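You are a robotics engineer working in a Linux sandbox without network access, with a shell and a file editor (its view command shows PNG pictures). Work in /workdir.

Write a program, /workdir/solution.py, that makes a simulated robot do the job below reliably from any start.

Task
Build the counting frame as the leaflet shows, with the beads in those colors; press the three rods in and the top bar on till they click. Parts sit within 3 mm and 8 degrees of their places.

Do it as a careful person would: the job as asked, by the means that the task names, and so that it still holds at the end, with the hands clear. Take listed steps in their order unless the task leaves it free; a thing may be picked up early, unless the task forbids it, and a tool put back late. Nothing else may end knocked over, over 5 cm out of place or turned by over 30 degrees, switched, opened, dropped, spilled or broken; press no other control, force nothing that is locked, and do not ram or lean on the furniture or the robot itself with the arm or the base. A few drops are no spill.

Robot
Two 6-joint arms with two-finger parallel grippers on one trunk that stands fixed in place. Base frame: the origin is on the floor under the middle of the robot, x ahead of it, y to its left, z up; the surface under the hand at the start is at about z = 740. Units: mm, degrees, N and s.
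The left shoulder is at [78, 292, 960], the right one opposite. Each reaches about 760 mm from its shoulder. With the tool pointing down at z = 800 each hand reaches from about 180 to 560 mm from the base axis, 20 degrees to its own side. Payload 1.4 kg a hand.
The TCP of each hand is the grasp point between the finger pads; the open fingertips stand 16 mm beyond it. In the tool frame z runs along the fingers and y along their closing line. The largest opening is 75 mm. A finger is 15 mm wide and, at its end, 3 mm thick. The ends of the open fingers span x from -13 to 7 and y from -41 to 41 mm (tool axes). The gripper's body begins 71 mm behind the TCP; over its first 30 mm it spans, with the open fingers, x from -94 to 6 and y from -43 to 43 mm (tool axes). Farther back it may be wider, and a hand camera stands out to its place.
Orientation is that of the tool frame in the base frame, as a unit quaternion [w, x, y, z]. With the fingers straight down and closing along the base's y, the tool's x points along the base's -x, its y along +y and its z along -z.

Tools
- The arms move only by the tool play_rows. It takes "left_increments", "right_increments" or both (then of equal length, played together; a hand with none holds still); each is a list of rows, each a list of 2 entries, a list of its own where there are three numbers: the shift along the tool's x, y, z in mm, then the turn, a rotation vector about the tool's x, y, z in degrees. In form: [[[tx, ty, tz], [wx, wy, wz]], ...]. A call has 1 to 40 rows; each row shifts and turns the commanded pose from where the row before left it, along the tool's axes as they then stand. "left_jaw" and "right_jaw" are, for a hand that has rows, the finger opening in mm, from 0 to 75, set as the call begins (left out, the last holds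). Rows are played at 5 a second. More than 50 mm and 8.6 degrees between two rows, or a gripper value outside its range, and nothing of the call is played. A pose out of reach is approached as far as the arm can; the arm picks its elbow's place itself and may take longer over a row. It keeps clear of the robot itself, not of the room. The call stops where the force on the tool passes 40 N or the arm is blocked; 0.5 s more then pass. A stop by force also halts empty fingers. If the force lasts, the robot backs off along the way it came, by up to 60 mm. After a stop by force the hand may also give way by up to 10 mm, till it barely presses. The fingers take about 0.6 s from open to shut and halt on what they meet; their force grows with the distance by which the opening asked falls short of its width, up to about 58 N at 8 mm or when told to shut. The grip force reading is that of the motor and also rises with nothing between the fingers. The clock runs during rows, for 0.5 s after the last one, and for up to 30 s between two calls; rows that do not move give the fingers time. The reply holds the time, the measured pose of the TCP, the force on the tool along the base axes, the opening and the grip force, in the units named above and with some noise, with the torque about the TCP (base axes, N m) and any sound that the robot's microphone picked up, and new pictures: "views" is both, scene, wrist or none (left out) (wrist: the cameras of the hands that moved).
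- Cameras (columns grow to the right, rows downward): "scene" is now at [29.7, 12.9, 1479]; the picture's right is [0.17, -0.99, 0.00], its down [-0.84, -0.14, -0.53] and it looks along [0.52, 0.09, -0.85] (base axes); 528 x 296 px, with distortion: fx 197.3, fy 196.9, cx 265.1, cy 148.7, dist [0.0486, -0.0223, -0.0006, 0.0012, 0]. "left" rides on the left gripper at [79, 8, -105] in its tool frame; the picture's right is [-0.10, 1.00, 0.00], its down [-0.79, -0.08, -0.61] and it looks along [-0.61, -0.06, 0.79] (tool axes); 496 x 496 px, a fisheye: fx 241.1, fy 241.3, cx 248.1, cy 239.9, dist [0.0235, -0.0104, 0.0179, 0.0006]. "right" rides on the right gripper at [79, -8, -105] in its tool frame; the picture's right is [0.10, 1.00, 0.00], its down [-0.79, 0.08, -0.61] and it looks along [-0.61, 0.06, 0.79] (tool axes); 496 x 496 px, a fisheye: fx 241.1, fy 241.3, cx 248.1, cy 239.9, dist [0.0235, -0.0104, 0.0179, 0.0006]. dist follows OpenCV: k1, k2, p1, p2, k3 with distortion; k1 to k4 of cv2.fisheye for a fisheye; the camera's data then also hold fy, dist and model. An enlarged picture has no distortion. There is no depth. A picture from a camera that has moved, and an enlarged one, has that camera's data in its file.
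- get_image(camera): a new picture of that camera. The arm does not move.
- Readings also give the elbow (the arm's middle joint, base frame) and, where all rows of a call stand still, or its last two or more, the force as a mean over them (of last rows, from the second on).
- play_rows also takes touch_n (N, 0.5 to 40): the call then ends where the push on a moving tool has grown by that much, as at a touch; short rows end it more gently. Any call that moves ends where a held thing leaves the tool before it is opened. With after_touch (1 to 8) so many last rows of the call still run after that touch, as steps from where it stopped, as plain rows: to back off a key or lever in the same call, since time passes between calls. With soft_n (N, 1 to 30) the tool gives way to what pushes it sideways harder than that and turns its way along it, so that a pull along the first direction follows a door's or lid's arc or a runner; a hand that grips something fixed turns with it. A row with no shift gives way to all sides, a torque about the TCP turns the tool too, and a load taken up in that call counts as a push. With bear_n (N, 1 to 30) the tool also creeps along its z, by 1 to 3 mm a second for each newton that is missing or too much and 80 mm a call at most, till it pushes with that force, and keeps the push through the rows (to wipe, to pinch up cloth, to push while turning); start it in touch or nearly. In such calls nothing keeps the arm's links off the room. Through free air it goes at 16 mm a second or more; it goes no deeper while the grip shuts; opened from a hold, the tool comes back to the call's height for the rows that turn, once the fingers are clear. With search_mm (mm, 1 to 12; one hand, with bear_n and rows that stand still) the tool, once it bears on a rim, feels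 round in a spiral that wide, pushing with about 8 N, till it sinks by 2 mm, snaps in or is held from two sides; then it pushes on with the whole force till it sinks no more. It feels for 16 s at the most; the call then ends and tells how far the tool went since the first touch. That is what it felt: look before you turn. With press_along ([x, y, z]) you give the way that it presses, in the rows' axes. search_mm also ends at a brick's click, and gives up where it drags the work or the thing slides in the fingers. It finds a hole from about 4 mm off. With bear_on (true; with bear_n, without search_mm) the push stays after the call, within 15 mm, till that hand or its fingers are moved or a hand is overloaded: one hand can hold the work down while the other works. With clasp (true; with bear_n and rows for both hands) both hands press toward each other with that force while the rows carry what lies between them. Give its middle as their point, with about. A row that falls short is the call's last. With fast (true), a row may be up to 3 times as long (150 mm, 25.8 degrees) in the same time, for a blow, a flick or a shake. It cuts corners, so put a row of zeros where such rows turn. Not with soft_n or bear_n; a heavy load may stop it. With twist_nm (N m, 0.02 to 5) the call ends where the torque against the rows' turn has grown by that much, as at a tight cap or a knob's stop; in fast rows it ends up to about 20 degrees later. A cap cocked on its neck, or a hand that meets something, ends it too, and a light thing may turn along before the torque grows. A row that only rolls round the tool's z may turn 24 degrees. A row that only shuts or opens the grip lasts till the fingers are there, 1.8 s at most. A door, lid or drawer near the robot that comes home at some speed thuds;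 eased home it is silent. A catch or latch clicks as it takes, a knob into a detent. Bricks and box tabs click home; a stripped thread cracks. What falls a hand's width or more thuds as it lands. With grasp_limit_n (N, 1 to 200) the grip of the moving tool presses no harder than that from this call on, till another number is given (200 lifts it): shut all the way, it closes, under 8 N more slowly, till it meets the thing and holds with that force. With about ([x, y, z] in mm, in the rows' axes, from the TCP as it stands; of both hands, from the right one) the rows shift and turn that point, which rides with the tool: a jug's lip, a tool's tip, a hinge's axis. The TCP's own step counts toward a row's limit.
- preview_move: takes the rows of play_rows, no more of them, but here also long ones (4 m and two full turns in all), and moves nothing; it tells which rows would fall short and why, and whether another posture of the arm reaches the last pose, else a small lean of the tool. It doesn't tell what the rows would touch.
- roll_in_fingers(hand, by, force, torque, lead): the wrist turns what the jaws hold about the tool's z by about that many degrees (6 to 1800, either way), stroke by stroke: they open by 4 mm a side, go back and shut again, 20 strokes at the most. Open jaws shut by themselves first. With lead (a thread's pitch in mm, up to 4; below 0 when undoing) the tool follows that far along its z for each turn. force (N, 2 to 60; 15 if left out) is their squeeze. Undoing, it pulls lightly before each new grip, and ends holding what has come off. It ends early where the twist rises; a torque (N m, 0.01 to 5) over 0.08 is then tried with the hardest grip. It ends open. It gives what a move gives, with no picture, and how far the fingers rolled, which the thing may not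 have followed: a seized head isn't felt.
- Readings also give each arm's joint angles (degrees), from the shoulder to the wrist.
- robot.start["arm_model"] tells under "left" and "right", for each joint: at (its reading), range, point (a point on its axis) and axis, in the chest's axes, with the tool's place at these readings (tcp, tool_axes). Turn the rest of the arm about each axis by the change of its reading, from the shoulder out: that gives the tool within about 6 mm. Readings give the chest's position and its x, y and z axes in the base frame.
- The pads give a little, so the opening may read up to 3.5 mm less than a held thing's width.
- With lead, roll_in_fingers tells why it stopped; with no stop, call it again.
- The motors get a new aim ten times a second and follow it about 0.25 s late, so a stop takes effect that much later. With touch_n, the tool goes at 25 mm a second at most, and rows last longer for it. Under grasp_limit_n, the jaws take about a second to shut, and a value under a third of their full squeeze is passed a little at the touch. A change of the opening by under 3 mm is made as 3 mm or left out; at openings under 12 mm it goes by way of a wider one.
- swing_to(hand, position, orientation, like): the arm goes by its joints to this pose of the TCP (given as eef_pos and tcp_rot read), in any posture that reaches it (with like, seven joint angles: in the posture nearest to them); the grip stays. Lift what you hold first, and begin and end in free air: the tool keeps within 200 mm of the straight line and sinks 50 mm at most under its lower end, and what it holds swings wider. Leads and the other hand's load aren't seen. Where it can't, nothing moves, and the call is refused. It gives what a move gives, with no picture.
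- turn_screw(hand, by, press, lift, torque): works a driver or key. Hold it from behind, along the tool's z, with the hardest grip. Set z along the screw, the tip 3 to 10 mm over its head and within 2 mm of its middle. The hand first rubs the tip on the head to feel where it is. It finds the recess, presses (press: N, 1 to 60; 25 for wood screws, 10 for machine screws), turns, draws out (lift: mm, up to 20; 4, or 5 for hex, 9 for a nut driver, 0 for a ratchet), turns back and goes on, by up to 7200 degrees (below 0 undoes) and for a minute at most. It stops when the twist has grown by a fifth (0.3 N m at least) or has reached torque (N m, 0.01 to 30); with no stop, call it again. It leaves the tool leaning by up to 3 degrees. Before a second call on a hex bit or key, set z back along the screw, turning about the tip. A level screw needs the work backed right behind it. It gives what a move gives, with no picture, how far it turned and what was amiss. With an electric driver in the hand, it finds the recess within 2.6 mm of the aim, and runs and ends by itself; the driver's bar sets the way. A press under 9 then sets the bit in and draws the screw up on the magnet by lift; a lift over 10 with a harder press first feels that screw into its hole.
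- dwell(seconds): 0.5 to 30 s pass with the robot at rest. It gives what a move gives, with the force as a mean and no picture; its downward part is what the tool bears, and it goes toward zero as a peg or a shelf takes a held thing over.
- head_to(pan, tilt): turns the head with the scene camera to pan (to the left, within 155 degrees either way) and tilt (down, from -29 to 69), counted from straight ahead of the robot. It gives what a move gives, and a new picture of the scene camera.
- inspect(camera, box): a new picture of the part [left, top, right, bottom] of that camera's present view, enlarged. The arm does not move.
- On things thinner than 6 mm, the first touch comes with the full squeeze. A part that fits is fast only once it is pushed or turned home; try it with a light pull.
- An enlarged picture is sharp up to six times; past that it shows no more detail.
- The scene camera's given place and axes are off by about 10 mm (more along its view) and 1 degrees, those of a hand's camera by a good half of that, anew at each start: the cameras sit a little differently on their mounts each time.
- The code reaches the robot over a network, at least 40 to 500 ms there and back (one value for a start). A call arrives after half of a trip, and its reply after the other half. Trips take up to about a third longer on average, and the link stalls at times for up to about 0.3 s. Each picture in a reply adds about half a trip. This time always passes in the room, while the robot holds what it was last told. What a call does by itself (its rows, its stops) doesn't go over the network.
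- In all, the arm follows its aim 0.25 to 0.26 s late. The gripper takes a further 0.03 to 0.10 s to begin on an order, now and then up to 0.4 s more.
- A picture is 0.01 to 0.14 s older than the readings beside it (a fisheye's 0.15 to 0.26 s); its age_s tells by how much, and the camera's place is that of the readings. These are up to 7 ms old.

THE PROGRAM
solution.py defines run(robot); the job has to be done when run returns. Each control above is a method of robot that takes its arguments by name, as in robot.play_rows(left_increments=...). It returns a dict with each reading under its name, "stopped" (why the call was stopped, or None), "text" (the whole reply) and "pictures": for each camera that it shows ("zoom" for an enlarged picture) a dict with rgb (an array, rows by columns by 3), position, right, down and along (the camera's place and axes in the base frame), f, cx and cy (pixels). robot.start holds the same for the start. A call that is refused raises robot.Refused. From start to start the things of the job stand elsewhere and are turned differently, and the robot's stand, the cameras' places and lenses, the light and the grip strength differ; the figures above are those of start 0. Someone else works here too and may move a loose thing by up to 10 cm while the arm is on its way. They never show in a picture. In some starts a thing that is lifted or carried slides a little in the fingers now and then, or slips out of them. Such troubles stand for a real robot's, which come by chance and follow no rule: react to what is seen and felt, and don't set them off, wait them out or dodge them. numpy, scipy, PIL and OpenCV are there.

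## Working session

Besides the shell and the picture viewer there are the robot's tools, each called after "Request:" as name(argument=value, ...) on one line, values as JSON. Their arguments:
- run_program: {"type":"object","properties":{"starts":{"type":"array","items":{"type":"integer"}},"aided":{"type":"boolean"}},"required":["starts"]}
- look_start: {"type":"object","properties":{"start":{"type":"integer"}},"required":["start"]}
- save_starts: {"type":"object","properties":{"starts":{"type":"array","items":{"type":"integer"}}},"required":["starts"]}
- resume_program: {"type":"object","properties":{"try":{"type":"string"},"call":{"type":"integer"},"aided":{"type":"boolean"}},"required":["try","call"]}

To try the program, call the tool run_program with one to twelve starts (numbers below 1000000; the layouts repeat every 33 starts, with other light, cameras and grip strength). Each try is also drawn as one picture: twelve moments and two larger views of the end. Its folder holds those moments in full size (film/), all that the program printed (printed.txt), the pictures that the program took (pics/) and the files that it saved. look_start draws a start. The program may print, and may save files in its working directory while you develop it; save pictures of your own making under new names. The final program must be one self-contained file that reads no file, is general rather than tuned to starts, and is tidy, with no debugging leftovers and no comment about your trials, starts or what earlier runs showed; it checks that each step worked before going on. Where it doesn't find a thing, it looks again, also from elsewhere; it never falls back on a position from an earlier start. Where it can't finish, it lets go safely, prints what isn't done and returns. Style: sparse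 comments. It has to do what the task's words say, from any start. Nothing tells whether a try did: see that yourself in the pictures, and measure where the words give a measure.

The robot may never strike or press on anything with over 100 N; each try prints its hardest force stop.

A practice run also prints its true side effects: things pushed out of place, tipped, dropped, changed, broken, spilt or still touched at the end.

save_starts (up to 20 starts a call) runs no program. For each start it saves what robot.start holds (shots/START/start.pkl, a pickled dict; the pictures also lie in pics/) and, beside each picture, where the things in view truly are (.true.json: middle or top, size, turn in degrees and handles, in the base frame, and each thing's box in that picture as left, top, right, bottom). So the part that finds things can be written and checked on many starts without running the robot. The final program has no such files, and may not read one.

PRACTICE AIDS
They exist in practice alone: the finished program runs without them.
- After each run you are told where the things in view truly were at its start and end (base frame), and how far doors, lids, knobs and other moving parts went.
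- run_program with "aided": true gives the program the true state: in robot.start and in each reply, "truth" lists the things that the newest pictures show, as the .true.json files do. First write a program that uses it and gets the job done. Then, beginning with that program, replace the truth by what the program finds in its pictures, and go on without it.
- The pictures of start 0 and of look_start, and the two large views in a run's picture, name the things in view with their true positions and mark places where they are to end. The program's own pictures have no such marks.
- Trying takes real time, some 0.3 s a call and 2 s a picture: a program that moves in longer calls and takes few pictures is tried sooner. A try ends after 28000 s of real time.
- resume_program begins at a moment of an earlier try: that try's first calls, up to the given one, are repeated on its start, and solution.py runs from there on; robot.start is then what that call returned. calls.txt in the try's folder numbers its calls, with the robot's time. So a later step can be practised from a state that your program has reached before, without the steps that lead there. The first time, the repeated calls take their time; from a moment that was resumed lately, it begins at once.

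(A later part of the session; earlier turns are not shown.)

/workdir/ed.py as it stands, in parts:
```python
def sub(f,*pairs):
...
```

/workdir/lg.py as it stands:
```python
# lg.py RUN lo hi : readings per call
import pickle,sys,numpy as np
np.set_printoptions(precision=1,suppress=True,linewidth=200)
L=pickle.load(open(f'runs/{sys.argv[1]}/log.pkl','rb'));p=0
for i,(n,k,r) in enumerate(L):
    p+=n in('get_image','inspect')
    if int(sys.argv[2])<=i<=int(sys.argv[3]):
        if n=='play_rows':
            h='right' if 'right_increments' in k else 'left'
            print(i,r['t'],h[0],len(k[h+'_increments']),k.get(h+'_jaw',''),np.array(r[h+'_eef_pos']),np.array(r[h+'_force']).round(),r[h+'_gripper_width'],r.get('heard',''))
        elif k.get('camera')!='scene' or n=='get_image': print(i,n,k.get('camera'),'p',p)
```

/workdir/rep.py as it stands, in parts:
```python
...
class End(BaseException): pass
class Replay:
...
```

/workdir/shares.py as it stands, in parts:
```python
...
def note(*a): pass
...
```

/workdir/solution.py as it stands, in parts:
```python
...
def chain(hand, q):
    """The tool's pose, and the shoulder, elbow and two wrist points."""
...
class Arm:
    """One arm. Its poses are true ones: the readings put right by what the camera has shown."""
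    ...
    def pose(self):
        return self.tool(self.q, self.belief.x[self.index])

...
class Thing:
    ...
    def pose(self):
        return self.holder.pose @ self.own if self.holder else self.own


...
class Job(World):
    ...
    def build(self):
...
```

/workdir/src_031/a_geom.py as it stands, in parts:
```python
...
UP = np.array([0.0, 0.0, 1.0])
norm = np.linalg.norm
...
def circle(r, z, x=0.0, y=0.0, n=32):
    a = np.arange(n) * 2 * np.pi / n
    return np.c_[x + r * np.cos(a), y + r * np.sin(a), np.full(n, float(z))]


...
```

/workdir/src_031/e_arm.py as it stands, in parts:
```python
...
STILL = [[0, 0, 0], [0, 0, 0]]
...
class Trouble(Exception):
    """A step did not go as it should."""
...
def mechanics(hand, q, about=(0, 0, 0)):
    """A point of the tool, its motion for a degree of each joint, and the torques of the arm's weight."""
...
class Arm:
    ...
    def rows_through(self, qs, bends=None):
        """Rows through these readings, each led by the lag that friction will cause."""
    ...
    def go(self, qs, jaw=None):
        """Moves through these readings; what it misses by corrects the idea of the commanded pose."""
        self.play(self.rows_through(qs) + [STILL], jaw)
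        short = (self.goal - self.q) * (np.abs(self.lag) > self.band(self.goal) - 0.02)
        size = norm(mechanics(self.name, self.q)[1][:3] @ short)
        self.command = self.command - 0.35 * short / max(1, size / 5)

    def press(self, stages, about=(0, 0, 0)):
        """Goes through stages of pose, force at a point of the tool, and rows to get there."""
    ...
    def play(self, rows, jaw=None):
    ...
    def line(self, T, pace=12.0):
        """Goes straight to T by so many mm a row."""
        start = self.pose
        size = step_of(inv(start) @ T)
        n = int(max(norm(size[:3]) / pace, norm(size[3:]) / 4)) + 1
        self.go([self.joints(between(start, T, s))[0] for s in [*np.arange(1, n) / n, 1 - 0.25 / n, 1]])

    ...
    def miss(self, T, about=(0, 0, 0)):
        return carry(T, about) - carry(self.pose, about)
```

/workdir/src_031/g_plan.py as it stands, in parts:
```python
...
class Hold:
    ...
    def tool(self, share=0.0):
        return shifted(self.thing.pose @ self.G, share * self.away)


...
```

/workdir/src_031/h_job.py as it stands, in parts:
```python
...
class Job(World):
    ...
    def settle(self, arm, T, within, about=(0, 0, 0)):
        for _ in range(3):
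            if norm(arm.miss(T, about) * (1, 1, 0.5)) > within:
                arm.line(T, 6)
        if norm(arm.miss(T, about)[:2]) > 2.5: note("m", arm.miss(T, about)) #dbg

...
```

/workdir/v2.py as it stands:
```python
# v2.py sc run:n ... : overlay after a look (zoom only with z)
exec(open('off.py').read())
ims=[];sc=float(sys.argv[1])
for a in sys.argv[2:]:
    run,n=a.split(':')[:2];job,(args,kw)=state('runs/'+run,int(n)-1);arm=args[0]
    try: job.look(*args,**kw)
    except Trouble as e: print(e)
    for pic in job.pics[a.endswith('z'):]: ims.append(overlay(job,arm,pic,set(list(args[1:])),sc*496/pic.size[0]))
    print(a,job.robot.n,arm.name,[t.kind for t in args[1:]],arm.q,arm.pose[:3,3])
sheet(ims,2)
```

View /workdir/tmp/m.png

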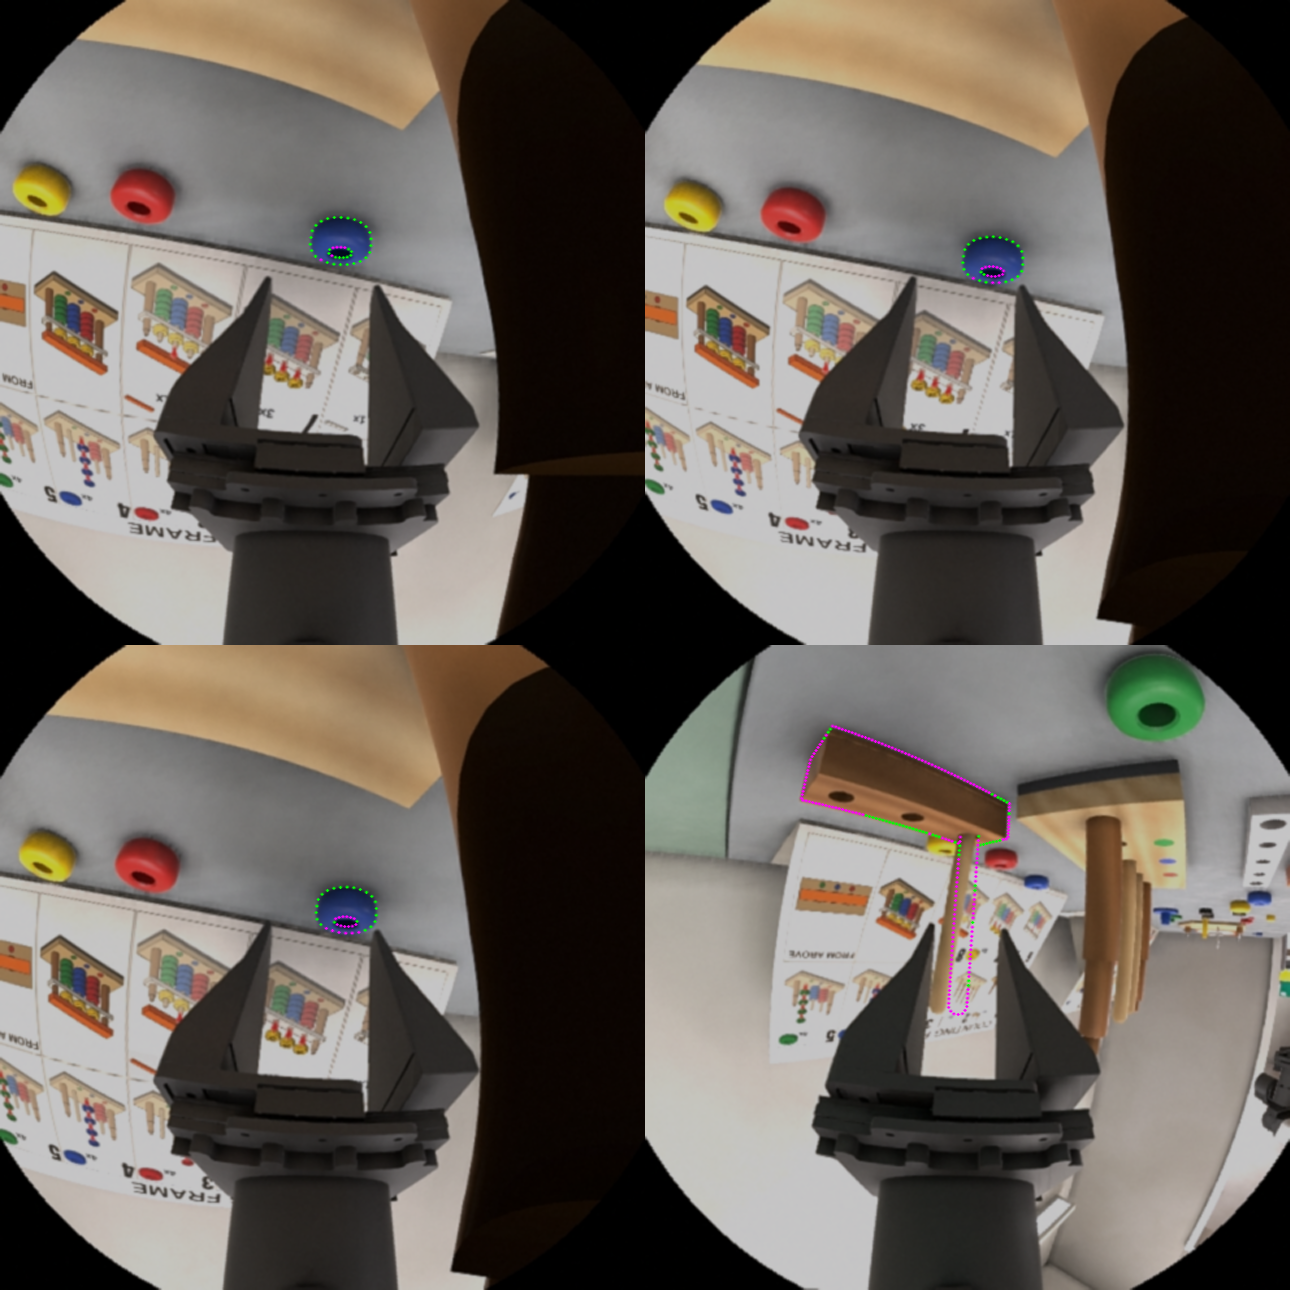

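```bash
cd /workdir && export OMP_NUM_THREADS=1 OPENBLAS_NUM_THREADS=1; python lg.py 031_start37 150 180 2>&1 | cut -c1-220; cat an56.py | head -30; python v2.py 1.3 031_start37:50 031_start37:52
```

```text
150 302.6 r 6  [ 535.1 -277.   842.2] [ 0. -0.  2.] 10.6 
151 get_image right p 49
152 inspect right p 50
153 304.6 r 5  [ 537.3 -276.1  836.7] [-2. -1.  0.] 10.6 
154 305.9 r 4  [ 537.3 -276.1  836.7] [-3. -0.  1.] 10.6 
155 307.5 r 5  [ 537.4 -274.6  831.5] [-1. -0.  4.] 10.6 
156 308.7 r 3  [ 534.7 -272.2  830. ] [ 3. -2.  0.] 10.6 
157 309.9 r 3  [ 534.6 -271.6  829.9] [ 4.  0. -0.] 10.6 
158 311.1 r 3  [ 534.4 -271.1  829.8] [ 2. -1. -0.] 10.6 
159 312.2 r 3  [ 533.9 -270.9  829.5] [ 3. -2.  0.] 10.6 
160 313.6 r 4  [ 533.9 -270.9  829.5] [ 2. -1.  1.] 10.6 
161 316.4 r 11  [ 542.2 -289.3  826.3] [-2. -0.  5.] 10.6 
162 317.8 r 4  [ 544.  -289.7  823.2] [-2.  0.  6.] 10.6 
163 319.2 r 4  [ 543.9 -289.7  823.2] [-1. -0.  5.] 10.6 
164 get_image right p 51
165 inspect right p 52
166 321.0 r 4  [ 544.  -290.   823.1] [-2.  1.  6.] 10.6 
167 322.4 r 4  [ 543.7 -289.9  822.3] [-2.  0.  4.] 10.6 
168 323.8 r 4  [ 543.3 -289.8  820.8] [1. 0. 9.] 10.6 
169 325.1 r 4  [ 541.6 -289.6  818.4] [-1.  1. 12.] 10.6 
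170 326.5 r 4  [ 539.8 -289.8  816.5] [ 1.  0. 16.] 10.6 
171 327.9 r 4  [ 538.5 -289.6  812.9] [ 4. -0. 18.] 10.6 
172 329.3 r 4  [ 536.3 -289.6  807. ] [ 4.  0. 20.] 10.6 
173 331.2 r 4  [ 546.1 -289.4  820.3] [-2. -1.  5.] 10.7 
174 332.4 l 3  [ 206.3  476.1 1000.7] [-0. -0. -0.] 36.0 
175 333.5 r 3  [ 546.2 -289.2  820.5] [-3. -1.  3.] 10.6 
176 335.1 r 5  [ 533.8 -289.4  829.6] [ 3. -0. -3.] 10.6 
177 get_image right p 53
178 339.6 r 18  [ 215.1 -470.  1008.8] [-1.  3. -4.] 10.6 
179 get_image scene p 54
# an56.py RUN stepindex : trace of a mount from its fetch state
import sys
sys.argv,A=sys.argv[:1],sys.argv[1:]
import rep,pickle,glob
run_='runs/'+A[0];exec(open(run_+'/solution.py').read())
np.set_printoptions(precision=1,suppress=True,linewidth=200)
R=rep.Replay(run_)
f=sorted(glob.glob(run_+'/st/*_fetch.pkl'))[int(A[1])];job,tag,(args,kw)=pickle.load(open(f,'rb'));n=int(f.split('/')[-1][1:4])
k=0
for i,(nm,a,r) in enumerate(R.all):
    k+=nm in('get_image','inspect')
    if k==n: break
R.log=[0]*(i+1);R.n=n;job.robot=R;job.pics=[]
for a in job.arms: a.robot=R
p0=Arm.play;kind,seat=args;st=[s for s in STEPS if s not in job.fitted][0];print(st)
def play(self,rows,jaw=None):
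    p0(self,rows,jaw)
    if self.held:
        T=inv(job.foot.pose@seat)@self.held.pose
        if norm(T[:2,3])<20: print(len(R.log)-1,'p',R.n,self.name[0],len(rows),T[:3,3],'lean',np.degrees(T[:2,2]),'F',np.round(self.reply[self.name+'_force']),'room',round(Body(self,self.gap).room(self.pose,job.balls()),1),'q',self.q.round(),'own',self.held.own[:3,3])
Arm.play=play
try: arm=job.fetch(kind,seat);job.mount(arm,st)
except rep.End: pass
031_start37:50 50 right ['rod', 'foot'] [ 10.7  28.4 130.4 -41.6 113.1  -2.4] [ 533.6 -278.7  843.8]
031_start37:52 52 right ['foot'] [  4.1  29.6 121.9 -24.4  99.9   6.7] [ 542.7 -289.4  826. ]
```

View /workdir/tmp/m.png

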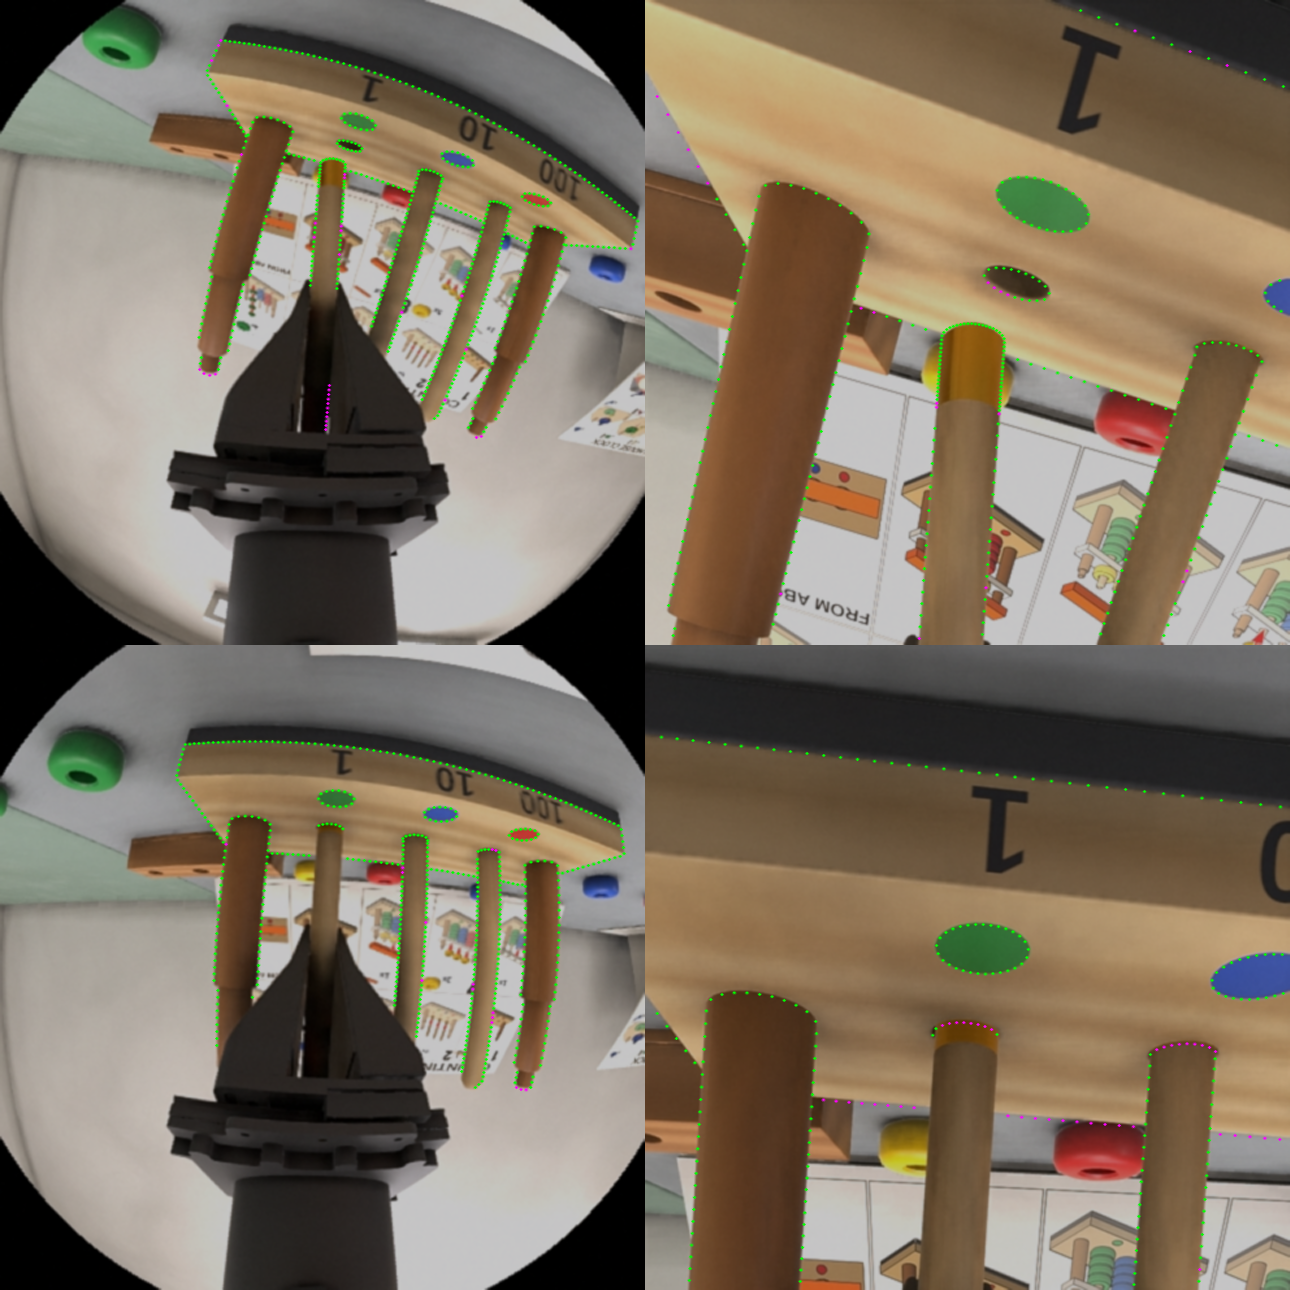

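```bash
cd /workdir && export OMP_NUM_THREADS=1 OPENBLAS_NUM_THREADS=1; cat > an62.py <<'EOF'
# an62.py RUN fetchindex lo hi: goal vs reading per call from a fetch state on
import sys
sys.argv,A=sys.argv[:1],sys.argv[1:]
import rep,pickle,glob
run_='runs/'+A[0];exec(open(run_+'/solution.py').read())
np.set_printoptions(precision=1,suppress=True,linewidth=200)
R=rep.Replay(run_)
p0=Arm.take_in
def take_in(self,reply):
    p0(self,reply);i=len(R.log)-1
    if i>int(A[2]): raise rep.End()
    if i>=int(A[1]) and self.goal is not None:
        P=lambda q:chain(self.name,q)[0][:3,3]
        print('\n',i,self.name[0],'read',P(self.q),'goal-read',P(self.goal)-P(self.q),'cmd-read',P(self.command)-P(self.q),'true-read',self.pose[:3,3]-P(self.q),np.round(reply[self.name+'_force']),end=' ')
Arm.take_in=take_in
try: Job(R).build()
except rep.End: pass
EOF
python an62.py 031_start37 166 200 | cut -c1-170; echo; grep -oh "pin[^ ]* F[0-9]*" runs/0{26,27,29,30,31}_*/printed.txt | grep -o "F[0-9]*" | sort | uniq -c;  grep -oh "|19.*" runs/0{27,29,30,31}_*/printed.txt | grep -o "F[0-9]*" | sort | uniq -c; grep -l blocked runs/0*/printed.txt
```

```text
behind blue [ 690. -141.] d6 retry blue p17 d4 m [ 8.1 13.1 -1.4] 
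  !! #40 p18 the fingers missed the blue part !! lost foot [ 549. -206.] found foot [ 553. -248.  740.] 0 found blue [ 720. -138.  748.] 0 |0 m [ 4.2 -6.   4.8] m [-3.   
  !! #126 p38 the rack part is not where it was !! missing ['rack'] search 619 -394 found rack [ 624. -396.  740.] 0 s1.8:1:-1 k9 pin0.4,-0.3 
 166 r read [ 544.2 -288.8  823.3] goal-read [-0.3 -0.1 -1.3] cmd-read [-21.   -2.9 -29.6] true-read [-1.4 -0.6  2.1] [-2.  1.  6.] 
 167 r read [ 543.5 -288.6  822.2] goal-read [ 0.7 -0.1  1.1] cmd-read [-32.6  -3.3 -37.8] true-read [-1.4 -0.6  2.1] [-2.  0.  4.] 
 168 r read [ 543.3 -288.6  821.3] goal-read [ 0.9 -0.2  2. ] cmd-read [-57.7  -4.  -59.5] true-read [-1.4 -0.6  2.1] [1. 0. 9.] 
 169 r read [ 541.6 -288.3  818.9] goal-read [ 2.6 -0.4  4.4] cmd-read [-82.9  -5.  -77. ] true-read [-1.4 -0.6  2.1] [-1.  1. 12.] 
 170 r read [ 539.8 -288.5  817. ] goal-read [ 4.5 -0.2  6.3] cmd-read [-109.2   -5.7  -92.1] true-read [-1.4 -0.6  2.1] [ 1.  0. 16.] 
 171 r read [ 538.5 -288.4  813.4] goal-read [ 5.8 -0.4  9.9] cmd-read [-137.2   -6.8 -102.7] true-read [-1.4 -0.6  2.1] [ 4. -0. 18.] 
 172 r read [ 536.3 -288.6  807.5] goal-read [ 7.9 -0.2 15.8] cmd-read [-164.9   -7.5 -107.9] true-read [-1.3 -0.6  2.1] [ 4.  0. 20.] 
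 173 r read [ 546.  -288.2  819.7] goal-read [-1.7 -0.6  3.7] cmd-read [-204.9   -8.9 -128.2] true-read [-1.5 -0.6  1.9] [-2. -1.  5.] 
  !! #174 p52 the right arm stopped: stopped in row 4 (right hand): the arm was blocked; the commanded pose is now the measured one !! 
 174 l read [ 206.9  475.7 1000.4] goal-read [ 0.7 -0.3  0.9] cmd-read [-1.8  2.3  5.6] true-read [ 3.1 -5.  -1. ] [-0. -0. -0.] 
 175 r read [ 546.1 -288.2  819.9] goal-read [-1.8 -0.5  3.5] cmd-read [-0.   0.1 -0.1] true-read [-1.5 -0.6  1.9] [-3. -1.  3.] 
 176 r read [ 533.6 -289.8  829. ] goal-read [10.3  1.1 20.4] cmd-read [ 6.1  2.8 21.7] true-read [-1.6 -0.6  1.9] [ 3. -0. -3.] 
 178 r read [ 215.6 -469.7 1008.3] goal-read [-4.3  0.8 -8.4] cmd-read [-4.7  0.1 -3.6] true-read [-1.7 -1.1 -0.1] [-1.  3. -4.] lost foot [ 553. -248.] found foot [ 544.
 186 r read [ 524.9 -292.1  836.8] goal-read [ 8.3  1.1 12.5] cmd-read [12.5 -1.2 11.3] true-read [-1.8 -0.6  1.5] [-4. -0.  1.] 
 187 r read [ 519.1 -280.3  833.8] goal-read [6.8 1.2 9. ] cmd-read [3.  2.4 2.2] true-read [-1.5 -0.6  0.8] [-0.  0.  2.] 
 190 r read [ 524.6 -279.6  832.7] goal-read [ 2.6 -0.7  2.7] cmd-read [ 6.2 -2.7  1.1] true-read [-1.5 -0.5  0.9] [-4.  2.  4.] 
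 191 r read [ 525.3 -279.8  833. ] goal-read [ 1.9 -0.4  2.4] cmd-read [ 2.9 -4.  -1. ] true-read [-1.6 -0.5  0.9] [-1.  1.  3.] 
 192 r read [ 525.7 -280.   833.1] goal-read [ 1.5 -0.2  2.4] cmd-read [-0.3 -4.  -2.9] true-read [-1.5 -0.5  0.9] [-0. -1.  4.] 
 193 r read [ 525.5 -280.2  833. ] goal-read [1.7 0.  2.5] cmd-read [-2.  -2.4 -4.3] true-read [-1.5 -0.5  0.9] [0. 0. 2.] 
 194 r read [ 525.5 -280.2  833. ] goal-read [1.7 0.  2.5] cmd-read [-2.6 -2.2 -5.2] true-read [-1.5 -0.5  0.9] [-0.  1.  2.] 
 195 r read [ 526.5 -280.2  832.1] goal-read [ 0.7 -0.  -1.6] cmd-read [-10.4  -0.9 -18.8] true-read [-1.5 -0.5  0.8] [-1. -0.  4.] 
 196 r read [ 524.9 -278.2  830.2] goal-read [-0.3  2.3  0.2] cmd-read [-14.3   3.9 -16.6] true-read [-1.5 -0.6  0.8] [ 1. -1.  2.] 
 197 r read [ 523.5 -276.5  829.1] goal-read [1.1 0.6 1.4] cmd-read [-13.9   5.  -17.1] true-read [-1.5 -0.6  0.9] [ 2. -1.  1.] 
 198 r read [ 523.6 -275.9  829. ] goal-read [1.  0.  1.4] cmd-read [-14.9   7.2 -18.6] true-read [-1.5 -0.6  0.9] [ 3. -1.  0.] 
 199 r read [ 523.6 -275.8  829.1] goal-read [ 1.  -0.1  1.4] cmd-read [-16.    9.8 -20.3] true-read [-1.5 -0.6  0.9] [ 3. -2.  1.] 
 200 r read [ 523.6 -275.8  829.1] goal-read [ 1.  -0.1  1.4] cmd-read [-16.    9.8 -20.3] true-read [-1.5 -0.6  0.9] [ 2. -2.  2.] s1.8:1:-0 

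     45 F10
     68 F14
     43 F18
      8 F22
      4 F6
     12 F10
     18 F14
     11 F18
      3 F6
runs/023_start11/printed.txt
runs/024_start7/printed.txt
runs/031_start37/printed.txt
```

```bash
cd /workdir && export OMP_NUM_THREADS=1 OPENBLAS_NUM_THREADS=1; python - <<'EOF'
from ed import sub
sub('e',(('    def go(self, qs, jaw=None):','    def press('),'''    def go(self, qs, jaw=None, free=False):
        """Moves through these readings; what it misses by corrects the idea of the commanded pose."""
        self.play(self.rows_through(qs) + [STILL], jaw)
        short, band = self.goal - self.q, self.band(self.goal)
        gross = free * (short - np.clip(short, -band - 0.2, band + 0.2))
        fine = (short - gross) * (np.abs(self.lag) > band - 0.02)
        size = norm(mechanics(self.name, self.q)[1][:3] @ fine)
        self.command = self.command - gross - 0.35 * fine / max(1, size / 5)

'''))
sub('h',('arm.go(qs, gap)','arm.go(qs, gap, free=True)'),
('''        if norm(arm.miss(T, about)[:2]) > 2.5: note("m", arm.miss(T, about)) #dbg
''','''        if norm(arm.miss(T, about)[:2]) > max(2.5, within): note("m", arm.miss(T, about)) #dbg
        if norm(arm.miss(T, about)) > 9:
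            raise Trouble("something is in the hand's way")
'''),
('''            arm.line(hold.tool(0.7), 8)
            if off < 2.5:
                break
''','''            arm.line(hold.tool(0.7), 8)
            if off < 2.5:
                break
        self.settle(arm, hold.tool(0.7), 5)
'''),
(('        for force in range(6, 35, 4):','        arm.press([(T, 0 * UP, 6)], about)'),'''        for force, rocking in PRESSES:
            if arm.clicks > clicks or norm(arm.miss(T, about)) > 6 + 0.8 * force:
                break
            cone = circle(rocking, -force, n=6)[[*range(6), 0]] if rocking else []
            arm.press([(T, push, 2) for push in cone] + [(T, -force * UP, 4)], about)
            if arm.clicks > clicks: note(f"F{force}{'r' * bool(rocking)}") #dbg
'''),
('NUDGES = ','PRESSES = ((6, 0), (10, 0), (14, 0), (14, 3), (18, 0), (18, 4), (22, 0), (22, 5), (26, 0), (26, 5))\nNUDGES = '))
EOF
python rep.py runs/031_start120 >/dev/null; python shares.py x foot 031_start120;  grep -n "" src/g_plan.py | sed -n 1,382p | cut -d: -f2-
```

```text
start120 bar*:100@145/100 beam*:87@126/87 blue*:61@79/67 foot:67@142/84 foot+:50@100/91 green*:55@121/58 red*:85@57/93 rod*:88@44/91 yellow*:74@140/78
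# ---------------------------------------------------------------- keeping clear

SLAB_FRONT, SLAB_HEIGHTS = 172.0, (775.0, 875.0)


class Body:
    """A hand and its load, each solid with the room that it is to keep."""

    def __init__(self, arm, gap, load=None, grip=None):
        solids, margins = list(hand_solids(arm.name, round(gap))), [1.5, 2.5, 4] * 2 + [6] * 5
        floors = [0, 2, 4] * 2 + [5] * 5
        if load is not None:
            solids += [Solid(carry(grip, s.points)) for s in load.model.solids]
        extra = [5] * (len(solids) - len(margins))
        self.normals = np.vstack([s.normals for s in solids])
        self.offsets = np.concatenate([s.offsets - m for s, m in zip(solids, margins + extra)])
        self.starts = np.cumsum([0] + [len(s.offsets) for s in solids[:-1]])
        self.points = np.vstack([s.points for s in solids])
        self.floors = np.concatenate([np.full(len(s.points), f) for s, f in zip(solids, floors + extra)])

    def room(self, T, balls, tips=0.0):
        """The least room to spare with the tool at T; the fingertips are given so much more."""
        corners = carry(T, self.points)
        room = min(40.0, (corners[:, 2] - TABLE - np.where(self.floors, self.floors, -tips)).min())
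        x, y, z = corners.T
        room = min(room, np.max([x - SLAB_FRONT, SLAB_HEIGHTS[0] - z, z - SLAB_HEIGHTS[1]], 0).min(),
                   norm([x - 60, np.abs(y) - 300, z - 960], axis=0).min() - 80)
        near = balls[((balls[:, :3] > corners.min(0) - 30) & (balls[:, :3] < corners.max(0) + 30)).all(1)]
        if len(near):
            out = (near[:, :3] - T[:3, 3]) @ (T[:3, :3] @ self.normals.T) + self.offsets
            room = min(room, (np.maximum.reduceat(out, self.starts, 1).min(1) - near[:, 3]).min())
        return room


def forearm_room(hand, q, balls):
    """The room left by the forearm, the wrist's link and the wrist's outer motor."""
    _, elbow, wrist, hub = chain(hand, q)[1]
    out = spin(2, -SIDE[hand] * q[0]) @ spin(1, q[1:4].sum() - 180)[:, 0]
    limbs = ((elbow, wrist, 58), (wrist, hub, 50), (hub, hub + 85 * out, 48))
    near = balls[balls[:, 2] > min(b[2] for _, b, _ in limbs) - 100, :3]
    room = 40.0
    for a, b, r in limbs if len(near) else ():
        s = np.clip((near - a) @ (b - a) / norm(b - a) ** 2, 0, 1)
        room = min(room, norm(near - a - s[:, None] * (b - a), axis=1).min() - r - 6)
    return room


def within_reach(arm, T):
    for _ in range(25):
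        q, spare = arm.joints(T)
        if spare > 2:
            return T
        T = shifted(T, (6 if q[2] < 100 else -6) * unit((60, 300 * SIDE[arm.name], T[2, 3]) - T[:3, 3]))
    return None


def sweep(hand, stops, pace):
    """Joint angles through these stops, so many mm apart at the tool."""
    path = []
    for a, b in zip(stops, stops[1:]):
        poses = [chain(hand, a + (b - a) * s)[0] for s in (0, 0.25, 0.5, 0.75, 1)]
        steps = np.array([step_of(inv(A) @ B) for A, B in zip(poses, poses[1:])])
        n = int(4 * max(norm(steps[:, :3], axis=1).max() / pace,
                        norm(steps[:, 3:], axis=1).max() / min(7.5, pace / 3))) + 1
        path += [a + (b - a) * (i + 1) / n for i in range(n)]
    return path


def route(arm, goal, body, balls):
    """Stops (joint angles) of a low, clear way to the goal, and the room along it."""
    start, name = arm.pose, arm.name
    ends = np.array([start[:3, 3], goal[:3, 3]])
    rooms = np.array([body.room(T, balls) for T in (start, goal)])

    def ways():
        yield []
        for top in TABLE + np.array([70, 110, 150, 190, 230, 270, 330]):
            lifts = [raised(T, top - T[2, 3]) for T in (start, goal) if T[2, 3] < top]
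            yield from ([T] for T in lifts)
            yield from [lifts] * (len(lifts) == 2)
            for back in (50, 120):
                yield [shifted(raised(T, max(0, top - T[2, 3])), -back * unit(T[:3, 2] * (1, 1, 0)))
                       for T in (start, goal)]
        rng = np.random.default_rng(0)
        for _ in range(60):
            yield [shifted(T, rng.uniform((-110, -90, 0), (40, 90, 200))) for T in (start, goal)]

    best = (-np.inf, None)
    for vias in ways():
        vias = [within_reach(arm, T) for T in vias]
        if any(T is None for T in vias):
            continue
        stops, least = [solve(name, T)[0] for T in [start] + vias + [goal]], np.inf
        for q in sweep(name, stops, 14):
            T = chain(name, q)[0]
            wanted = min(14, (rooms + 0.2 * norm(ends - T[:3, 3], axis=1)).min() - 1.5)
            least = min(least, min(body.room(T, balls), forearm_room(name, q, balls)) - wanted)
            if least < best[0]:
                break
        if least > best[0]:
            best = (least, stops)
        if least >= 0:
            break
    return best[1], best[0]


# ---------------------------------------------------------------- ways to take and put

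WIDTH = {"bead": 34.0, "beam": 28.0, "bar": 28.0, "rod": 12.0, "foot": 20.0}
OPEN = {"bead": 48.0, "beam": 42.0, "bar": 42.0, "rod": 30.0, "foot": 40.0}
TILTS = (0, 10, 20, 28, 35, 40, 44, 48, 51)
ROD_TOP = ROD_FOOT + ROD
ROD_END = np.array([0, 0, -ROD / 2])
LEAN = 15.0
MAKESHIFT = 20.0  # the cost of a grip that only serves to lay a part nearer


def tool_at(point, yaw, tilt, pad):
    R = tool_turn(yaw, tilt)
    return frame(point - R @ pad, R)


def table_grasp(point, yaw, tilt):
    """The tool's pose with the fingertips on both sides of a part's middle, just over what it lies on."""
    s, c = np.sin(np.radians(tilt)), np.cos(np.radians(tilt))
    x, corner = 6 * s - 1, 7.8 if tilt > 0 else -4.1
    return tool_at(point, yaw, tilt, (x, 0, 16 - (min(point[2] - TABLE, 8.5) - 2.5 - (corner - x) * s) / c))


def cost_at(arm, body, balls, poses, tips=0.0):
    """What it costs an arm to be at these poses, in reach, posture and room."""
    costs = []
    for T in poses:
        q, spare = arm.joints(T, 2)
        if spare < 0:
            return np.inf
        costs.append(3 * np.exp(-spare / 8) + ((q[4] - 90) / 70) ** 2 + (q[5] / 130) ** 2
                     + max(0, q[2] - 140) / 10)
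    room = forearm_room(arm.name, q, balls)
    for T in poses:
        room = min(room, body.room(T, balls, tips))
        if room < 0:
            return np.inf
    return max(costs) + 4 * np.exp(-room / 2.5)


class Hold:
    """A way to take a thing: the tool's pose in the thing's frame, and where it comes from."""

    def __init__(self, arm, thing, T, away, key, cost):
        self.arm, self.thing, self.away, self.key, self.cost = arm, thing, away, key, cost
        self.G = inv(thing.pose) @ T

    def tool(self, share=0.0):
        return shifted(self.thing.pose @ self.G, share * self.away)


def grasps(thing, finely):
    """Tool poses round a thing, each with its way in, what is alike for putting, and a cost."""
    T = thing.pose
    if thing.shape == "bead" and lean_of(T) > 14:
        for side, tilt in itertools.product((0, 180, 12, 192, -12, 168), (-35, -25, -15) + TILTS):
            tool = table_grasp(T[:3, 3], heading_of(T[:3, 2]) + side, tilt)
            yield tool, 48 * UP, (side, tilt), 1 + abs(wrap(side, 180)) / 12
    elif thing.shape == "bead" and finely:
        for yaw, tilt, back in itertools.product(range(-90, 91, 3), range(30, 55, 2), (0, 14)):
            ahead = spin(2, yaw)[:, 0]
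            tool = shifted(table_grasp(T[:3, 3], yaw, tilt), (finely - 1) * (UP / 2 - 3 * ahead))
            yield tool, 28 * UP - back * ahead, tilt, 1 + MAKESHIFT * (finely > 1)
    elif thing.shape == "bead":
        for yaw, tilt in itertools.product(range(-135, 136, 10), (-15,) + TILTS):
            yield table_grasp(T[:3, 3], yaw, tilt), 42 * UP, tilt, ((tilt - 20) / 35) ** 2
    elif thing.kind == "foot":
        for x, yaw, tilt, z in itertools.product((-POST_X, POST_X), range(-90, 91, 10), (45, 55, 62), (55, 70, 85)):
            tool = tool_at(carry(T, (x, 0, z)), yaw, tilt, (0, 0, 7))
            yield tool, 25 * UP - 60 * spin(2, yaw)[:, 0], x, (z - 55) / 15
    elif thing.kind != "rod":
        for side, tilt, off in itertools.product((0, 180), (-15,) + TILTS[:-1], (0, 21, -21, 61)):
            yaw = yaw_of(T) + side
            tool = table_grasp(T[:3, 3] - off * spin(2, yaw)[:, 0], yaw, tilt)
            blinding = off < 0 and tilt >= 40
            yield tool, 45 * UP, (tilt, off), ((tilt - 10) / 40) ** 2 + abs(off) / 25 + MAKESHIFT * blinding
    elif lean_of(T) < 20:
        for yaw, tilt, z in itertools.product(range(-100, 101, 10), (35, 45, 55), (80, 92, 104)):
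            tool = tool_at(carry(T, (0, 0, z - RACK_FLOOR - ROD / 2)), yaw, tilt, (-3, 0, 4))
            yield tool, 25 * UP - 60 * spin(2, yaw)[:, 0], (tilt, z), ((tilt - 45) / 20) ** 2 + (z - 80) / 20
    else:
        for side, tilt, off in itertools.product((0, 180), (-35, -28, -15) + TILTS, (-12, 5, 18)):
            yaw = heading_of(T[:3, 2]) + side
            yield table_grasp(carry(T, (0, 0, off)), yaw, tilt), 42 * UP, (side, tilt, off), abs(off - 5) / 30


def holds(arms, thing, balls, finely=0):
    found = []
    for arm in arms:
        body = Body(arm, OPEN[thing.shape])
        for T, away, key, cost in grasps(thing, finely):
            path = [T, shifted(T, 0.4 * away), shifted(T, away)] + [raised(T, 35)] * (thing.kind == "rod")
            found.append(Hold(arm, thing, T, away, key, cost + cost_at(arm, body, balls, path[::-1], 12)))
    found = sorted((h for h in found if h.cost < np.inf), key=lambda h: h.cost)
    return found if found or finely > 3 or thing.shape != "bead" else holds(arms, thing, balls, finely + 1)


def entry(thing, seat):
    """How far over its seat a part first meets the frame."""
    top = {"rod": PLATE, "bead": ROD_TOP}.get(thing.shape, POST_TOP)
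    return top + half_height(thing.kind) - seat[2, 3]


def leaning(T, lean):
    """A rod at T with its top leant by so many degrees, as a level vector, about its lower end."""
    end = carry(T, ROD_END)
    return frame(end, turn(np.cross(UP, lean))) @ shifted(T, -end)


def backed(T):
    return shifted(T, -45 * unit(T[:3, 2] * (1, 1, 0)))


def rod_leans(arm, T, balls):
    """Leans for a rod at T that are clear of the frame, best across the plane of the arm."""
    heading = -SIDE[arm.name] * arm.joints(frame(T[:3, 3], DOWN))[0][0]
    for off, side in itertools.product((0, 15, -15, 30, -30), (90, -90)):
        lean = LEAN * spin(2, heading + side + off)[:, 0]
        rod = np.vstack([carry(leaning(T, lean * s), MODELS["rod"].balls[4:, :3]) for s in (0.6, 0.85, 1.1)])
        if (norm(rod[:, None] - balls[:, :3], axis=2) - balls[:, 3]).min() > 8:
            yield lean, abs(off) / 25


def best_put(arm, thing, G, seat, foot, balls):
    """The cost, the part's turn, and its height at release (for a rod, its lean) at a seat."""
    body, top, best = Body(arm, WIDTH[thing.shape] + 6), entry(thing, seat), (np.inf, -1, 0)
    leans = list(rod_leans(arm, raised(foot @ seat, top), balls)) if thing.kind == "rod" else []
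    most = {"bead": top - 20, "beam": 20}.get(thing.shape, 0)
    for yaw in range(0, 360, 180 if thing.shape in ("beam", "bar") else 10):
        T = foot @ seat @ flat(0, 0, 0, yaw)
        poses = [raised(T, z) @ G for z in (top + 14, (top + most) / 2, most)]
        if thing.kind == "rod":
            poses.append(backed(T @ G))
        cost = cost_at(arm, body, balls, poses)
        if cost >= best[0]:
            continue
        for lean, extra in leans:
            leant = [leaning(raised(T, z), lean * s) @ G for z, s in ((top + 10, 1), (top, 1), (top, 0.5))]
            best = min(best, (max(cost, cost_at(arm, body, balls, leant)) + extra, yaw, tuple(lean)))
        for z in [] if thing.kind == "rod" else list(np.arange(most, 1, -8)) + [0]:
            cost = max(cost, cost_at(arm, body, balls, [raised(T, z) @ G]))
            if cost >= best[0]:
                break
            fall = max(0, z - 40) / 25 + max(0, z - 72) / 5 if thing.shape == "bead" else z / 10
            best = min(best, (cost + fall, yaw, z))
    return best


def best_lay(arm, thing, G, spot, balls):
    """The cost of laying a part at this spot of the table, and its pose there, aslant if need be."""
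    body, best = Body(arm, OPEN[thing.shape]), (np.inf, spot)
    slants = {"bead": (0, 180, 25, -25, 205, 155), "rod": (0, 12, -12, 22, -22)}.get(thing.shape, (0,))
    for slant, yaw in itertools.product(slants, range(0, 360, 15 if thing.shape == "bead" else 180)):
        cost = abs(wrap(slant, 180)) / 12
        if cost < best[0]:
            T = resting(thing.kind, spot @ flat(0, 0, 0, yaw) @ frame(R=turn(slant * G[:3, 1])))
            cost += cost_at(arm, body, balls, [raised(T, z) @ G for z in (40, 15, 2)], 12)
            best = (cost, T) if cost < best[0] else best
    return best


def plan(arms, things, seat, foot, balls_without, puts):
    """The best hold by which one of these things can be brought straight to a seat."""
    best = (np.inf, None)
    for thing in things:
        balls = balls_without(thing)
        for hold in holds(arms, thing, balls):
            if hold.cost >= min(best[0], MAKESHIFT):
                break
            key = (hold.arm, hold.key, thing.shape == "bead" or thing)
            if key not in puts:
                puts[key] = best_put(hold.arm, thing, hold.G, seat, foot, balls)[0]
            if hold.cost + puts[key] < best[0]:
                best = (hold.cost + puts[key], hold)
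    return best


# ---------------------------------------------------------------- ways to pull things nearer

GYRATION = 85.0


def dragged(T, point, by):
    """The poses that a thing at T goes through as this point of it is pulled over the table."""
    n = int(norm(by) / 12) + 1
    for _ in range(n):
        lever = np.cross(UP, T[:3, :3] @ point) / GYRATION
        move = np.linalg.solve(np.eye(3) + np.outer(lever, lever), by / n)
        T = frame(T[:3, 3] + move, spin(2, np.degrees(lever @ move / GYRATION)) @ T[:3, :3])
        yield T


def room_on_table(thing, poses, balls):
    """The least level room between a thing at these poses and what else lies there."""
    low = balls[balls[:, 2] < TABLE + 40]
    P = np.vstack([thing.model.balls_at(T) for T in poses])
    P = P[P[:, 2] < TABLE + 40]
    far, i = cKDTree(low[:, :2]).query(P[:, :2])
    return (far - low[i, 3] - P[:, 3]).min()


def hooks(thing, yaw, tilt):
    """Points of a part, in a hole or past its far edge, where a fingertip can catch it."""
    if thing.shape == "bead" and lean_of(thing.pose) > 14:
        return [tuple((20 * spin(2, yaw)[:, 0] + 6 * UP) @ thing.pose[:3, :3])]
    if thing.kind == "bar":
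        across = spin(2, yaw)[:, 0] @ thing.pose[:3, 1]
        y = 17 * np.sign(across) + 11.5 * np.tan(np.radians(tilt)) * across
        return [(x, y, -3) for x in (-65, 0, 65) if abs(across) > 0.8]
    return [(x, 0, half_height(thing.kind) - 7) for x in ((-POST_X, 0, POST_X) if thing.kind == "beam" else (0,))]


def hook_holds(arms, thing, balls):
    """For each point that a fingertip can catch, the ways to do so and their headings."""
    found = {}
    for arm in arms:
        shut = Body(arm, 0)
        for yaw, tilt, roll in itertools.product(range(-90, 91, 6), range(30, 59, 4), (0, -35, 35, -70, 70)):
            R = tool_turn(yaw, tilt) @ spin(2, roll)
            for point in hooks(thing, yaw, tilt):
                T = frame(carry(thing.pose, point) - R @ (7.8, -2.8 * np.sign(roll), 16), R)
                cost = cost_at(arm, shut, balls, [raised(T, 25), T], 12) + abs(roll) / 70
                if cost < np.inf:
                    found.setdefault(round(point[0] / 50), []).append(Hold(arm, thing, T, 25 * UP, (yaw, point), cost))
    return [sorted(options, key=lambda hold: hold.cost) for options in found.values()]


def best_rake(arms, thing, balls, ground):
    """A hold for the shut fingertips, a pull and the part's pose after it, to where it can be taken."""
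    found, stand_in, shut = [], Thing(thing.kind, Belief()), {arm: Body(arm, 0) for arm in arms}
    near = min(8, room_on_table(thing, [thing.pose], balls) - 2)
    lengths, aside = ((30, 60), 25) if thing.kind == "bar" else ((20, 40, 60, 85, 115, 150), 80)
    for options, length, way in itertools.product(hook_holds(arms, thing, balls), lengths, range(-105, 106, 15)):
        by = -length * spin(2, way)[:, 0]
        poses = list(dragged(thing.pose, options[0].key[1], by))
        if room_on_table(thing, poses, balls) < near or norm(ground - poses[-1][:2, 3], axis=1).min() > 15:
            continue
        for hold in [hold for hold in options if abs(hold.key[0] - way) < aside][:25]:
            path = [shifted(hold.tool(), s * by) for s in (0.25, 0.5, 0.75, 1)]
            cost = max(hold.cost, cost_at(hold.arm, shut[hold.arm], balls, path, 12))
            if cost < np.inf:
                gain = by @ unit((60, 300 * SIDE[hold.arm.name], TABLE) - thing.pose[:3, 3])
                found.append((cost + abs(hold.key[0] - way) / 60 - gain / 30, hold, by, poses[-1]))
                break
    best = (np.inf, None)
    for cost, hold, by, T in sorted(found, key=lambda rake: rake[0])[:30]:
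        stand_in.put(T)
        then = min([h.cost for h in holds(arms, stand_in, balls)] + [12])
        if cost + then < best[0]:
            best = (cost + then, (hold, by, T))
        if then < 2.5:
            break
    return best[1]


def bar_reach(arms, foot):
    """The reach to spare where the long parts are held over the posts."""
    return max(arm.joints(tool_at(carry(foot, (0, 0, POST_TOP + 22)), yaw_of(foot) + side, tilt, (3, 0, 12)))[1]
               for arm in arms for side in (0, 180) for tilt in (10, 28, 40, 48))


def best_haul(arms, foot, balls):
    """A hold on a post, a pull and the foot's pose after it, that bring the frame within reach."""
    options = holds(arms, foot, np.vstack([balls, foot.model.balls_at(foot.pose)]))
    best = (np.inf, None)
    for hold in {(h.arm, h.key): h for h in options[::-1]}.values():
        for length, way in itertools.product((20, 32, 45), range(120, 241, 20)):
            by = length * spin(2, way)[:, 0]
            poses = list(dragged(foot.pose, (hold.key, 0, 0), by))
            path = [shifted(hold.tool(s), by) for s in (0, 1)]
            cost = (hold.cost + cost_at(hold.arm, Body(hold.arm, OPEN["foot"]), balls, path) + length / 30
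                    - min(bar_reach(arms, poses[-1]), 30) / 3 + max(0, 5 - room_on_table(foot, poses, balls)) / 3)
            if cost < best[0]:
                best = (cost, (hold, by, poses[-1]))
    return best[1]
```

```bash
cd /workdir && export OMP_NUM_THREADS=1 OPENBLAS_NUM_THREADS=1; python v2.py 1.3 031_start120:100
```

```text
fo50 031_start120:100 101 right ['green', 'foot'] [ 15.3  54.7  39.4  68.6  57.  -66.7] [ 558.6 -108.8  923. ]
```

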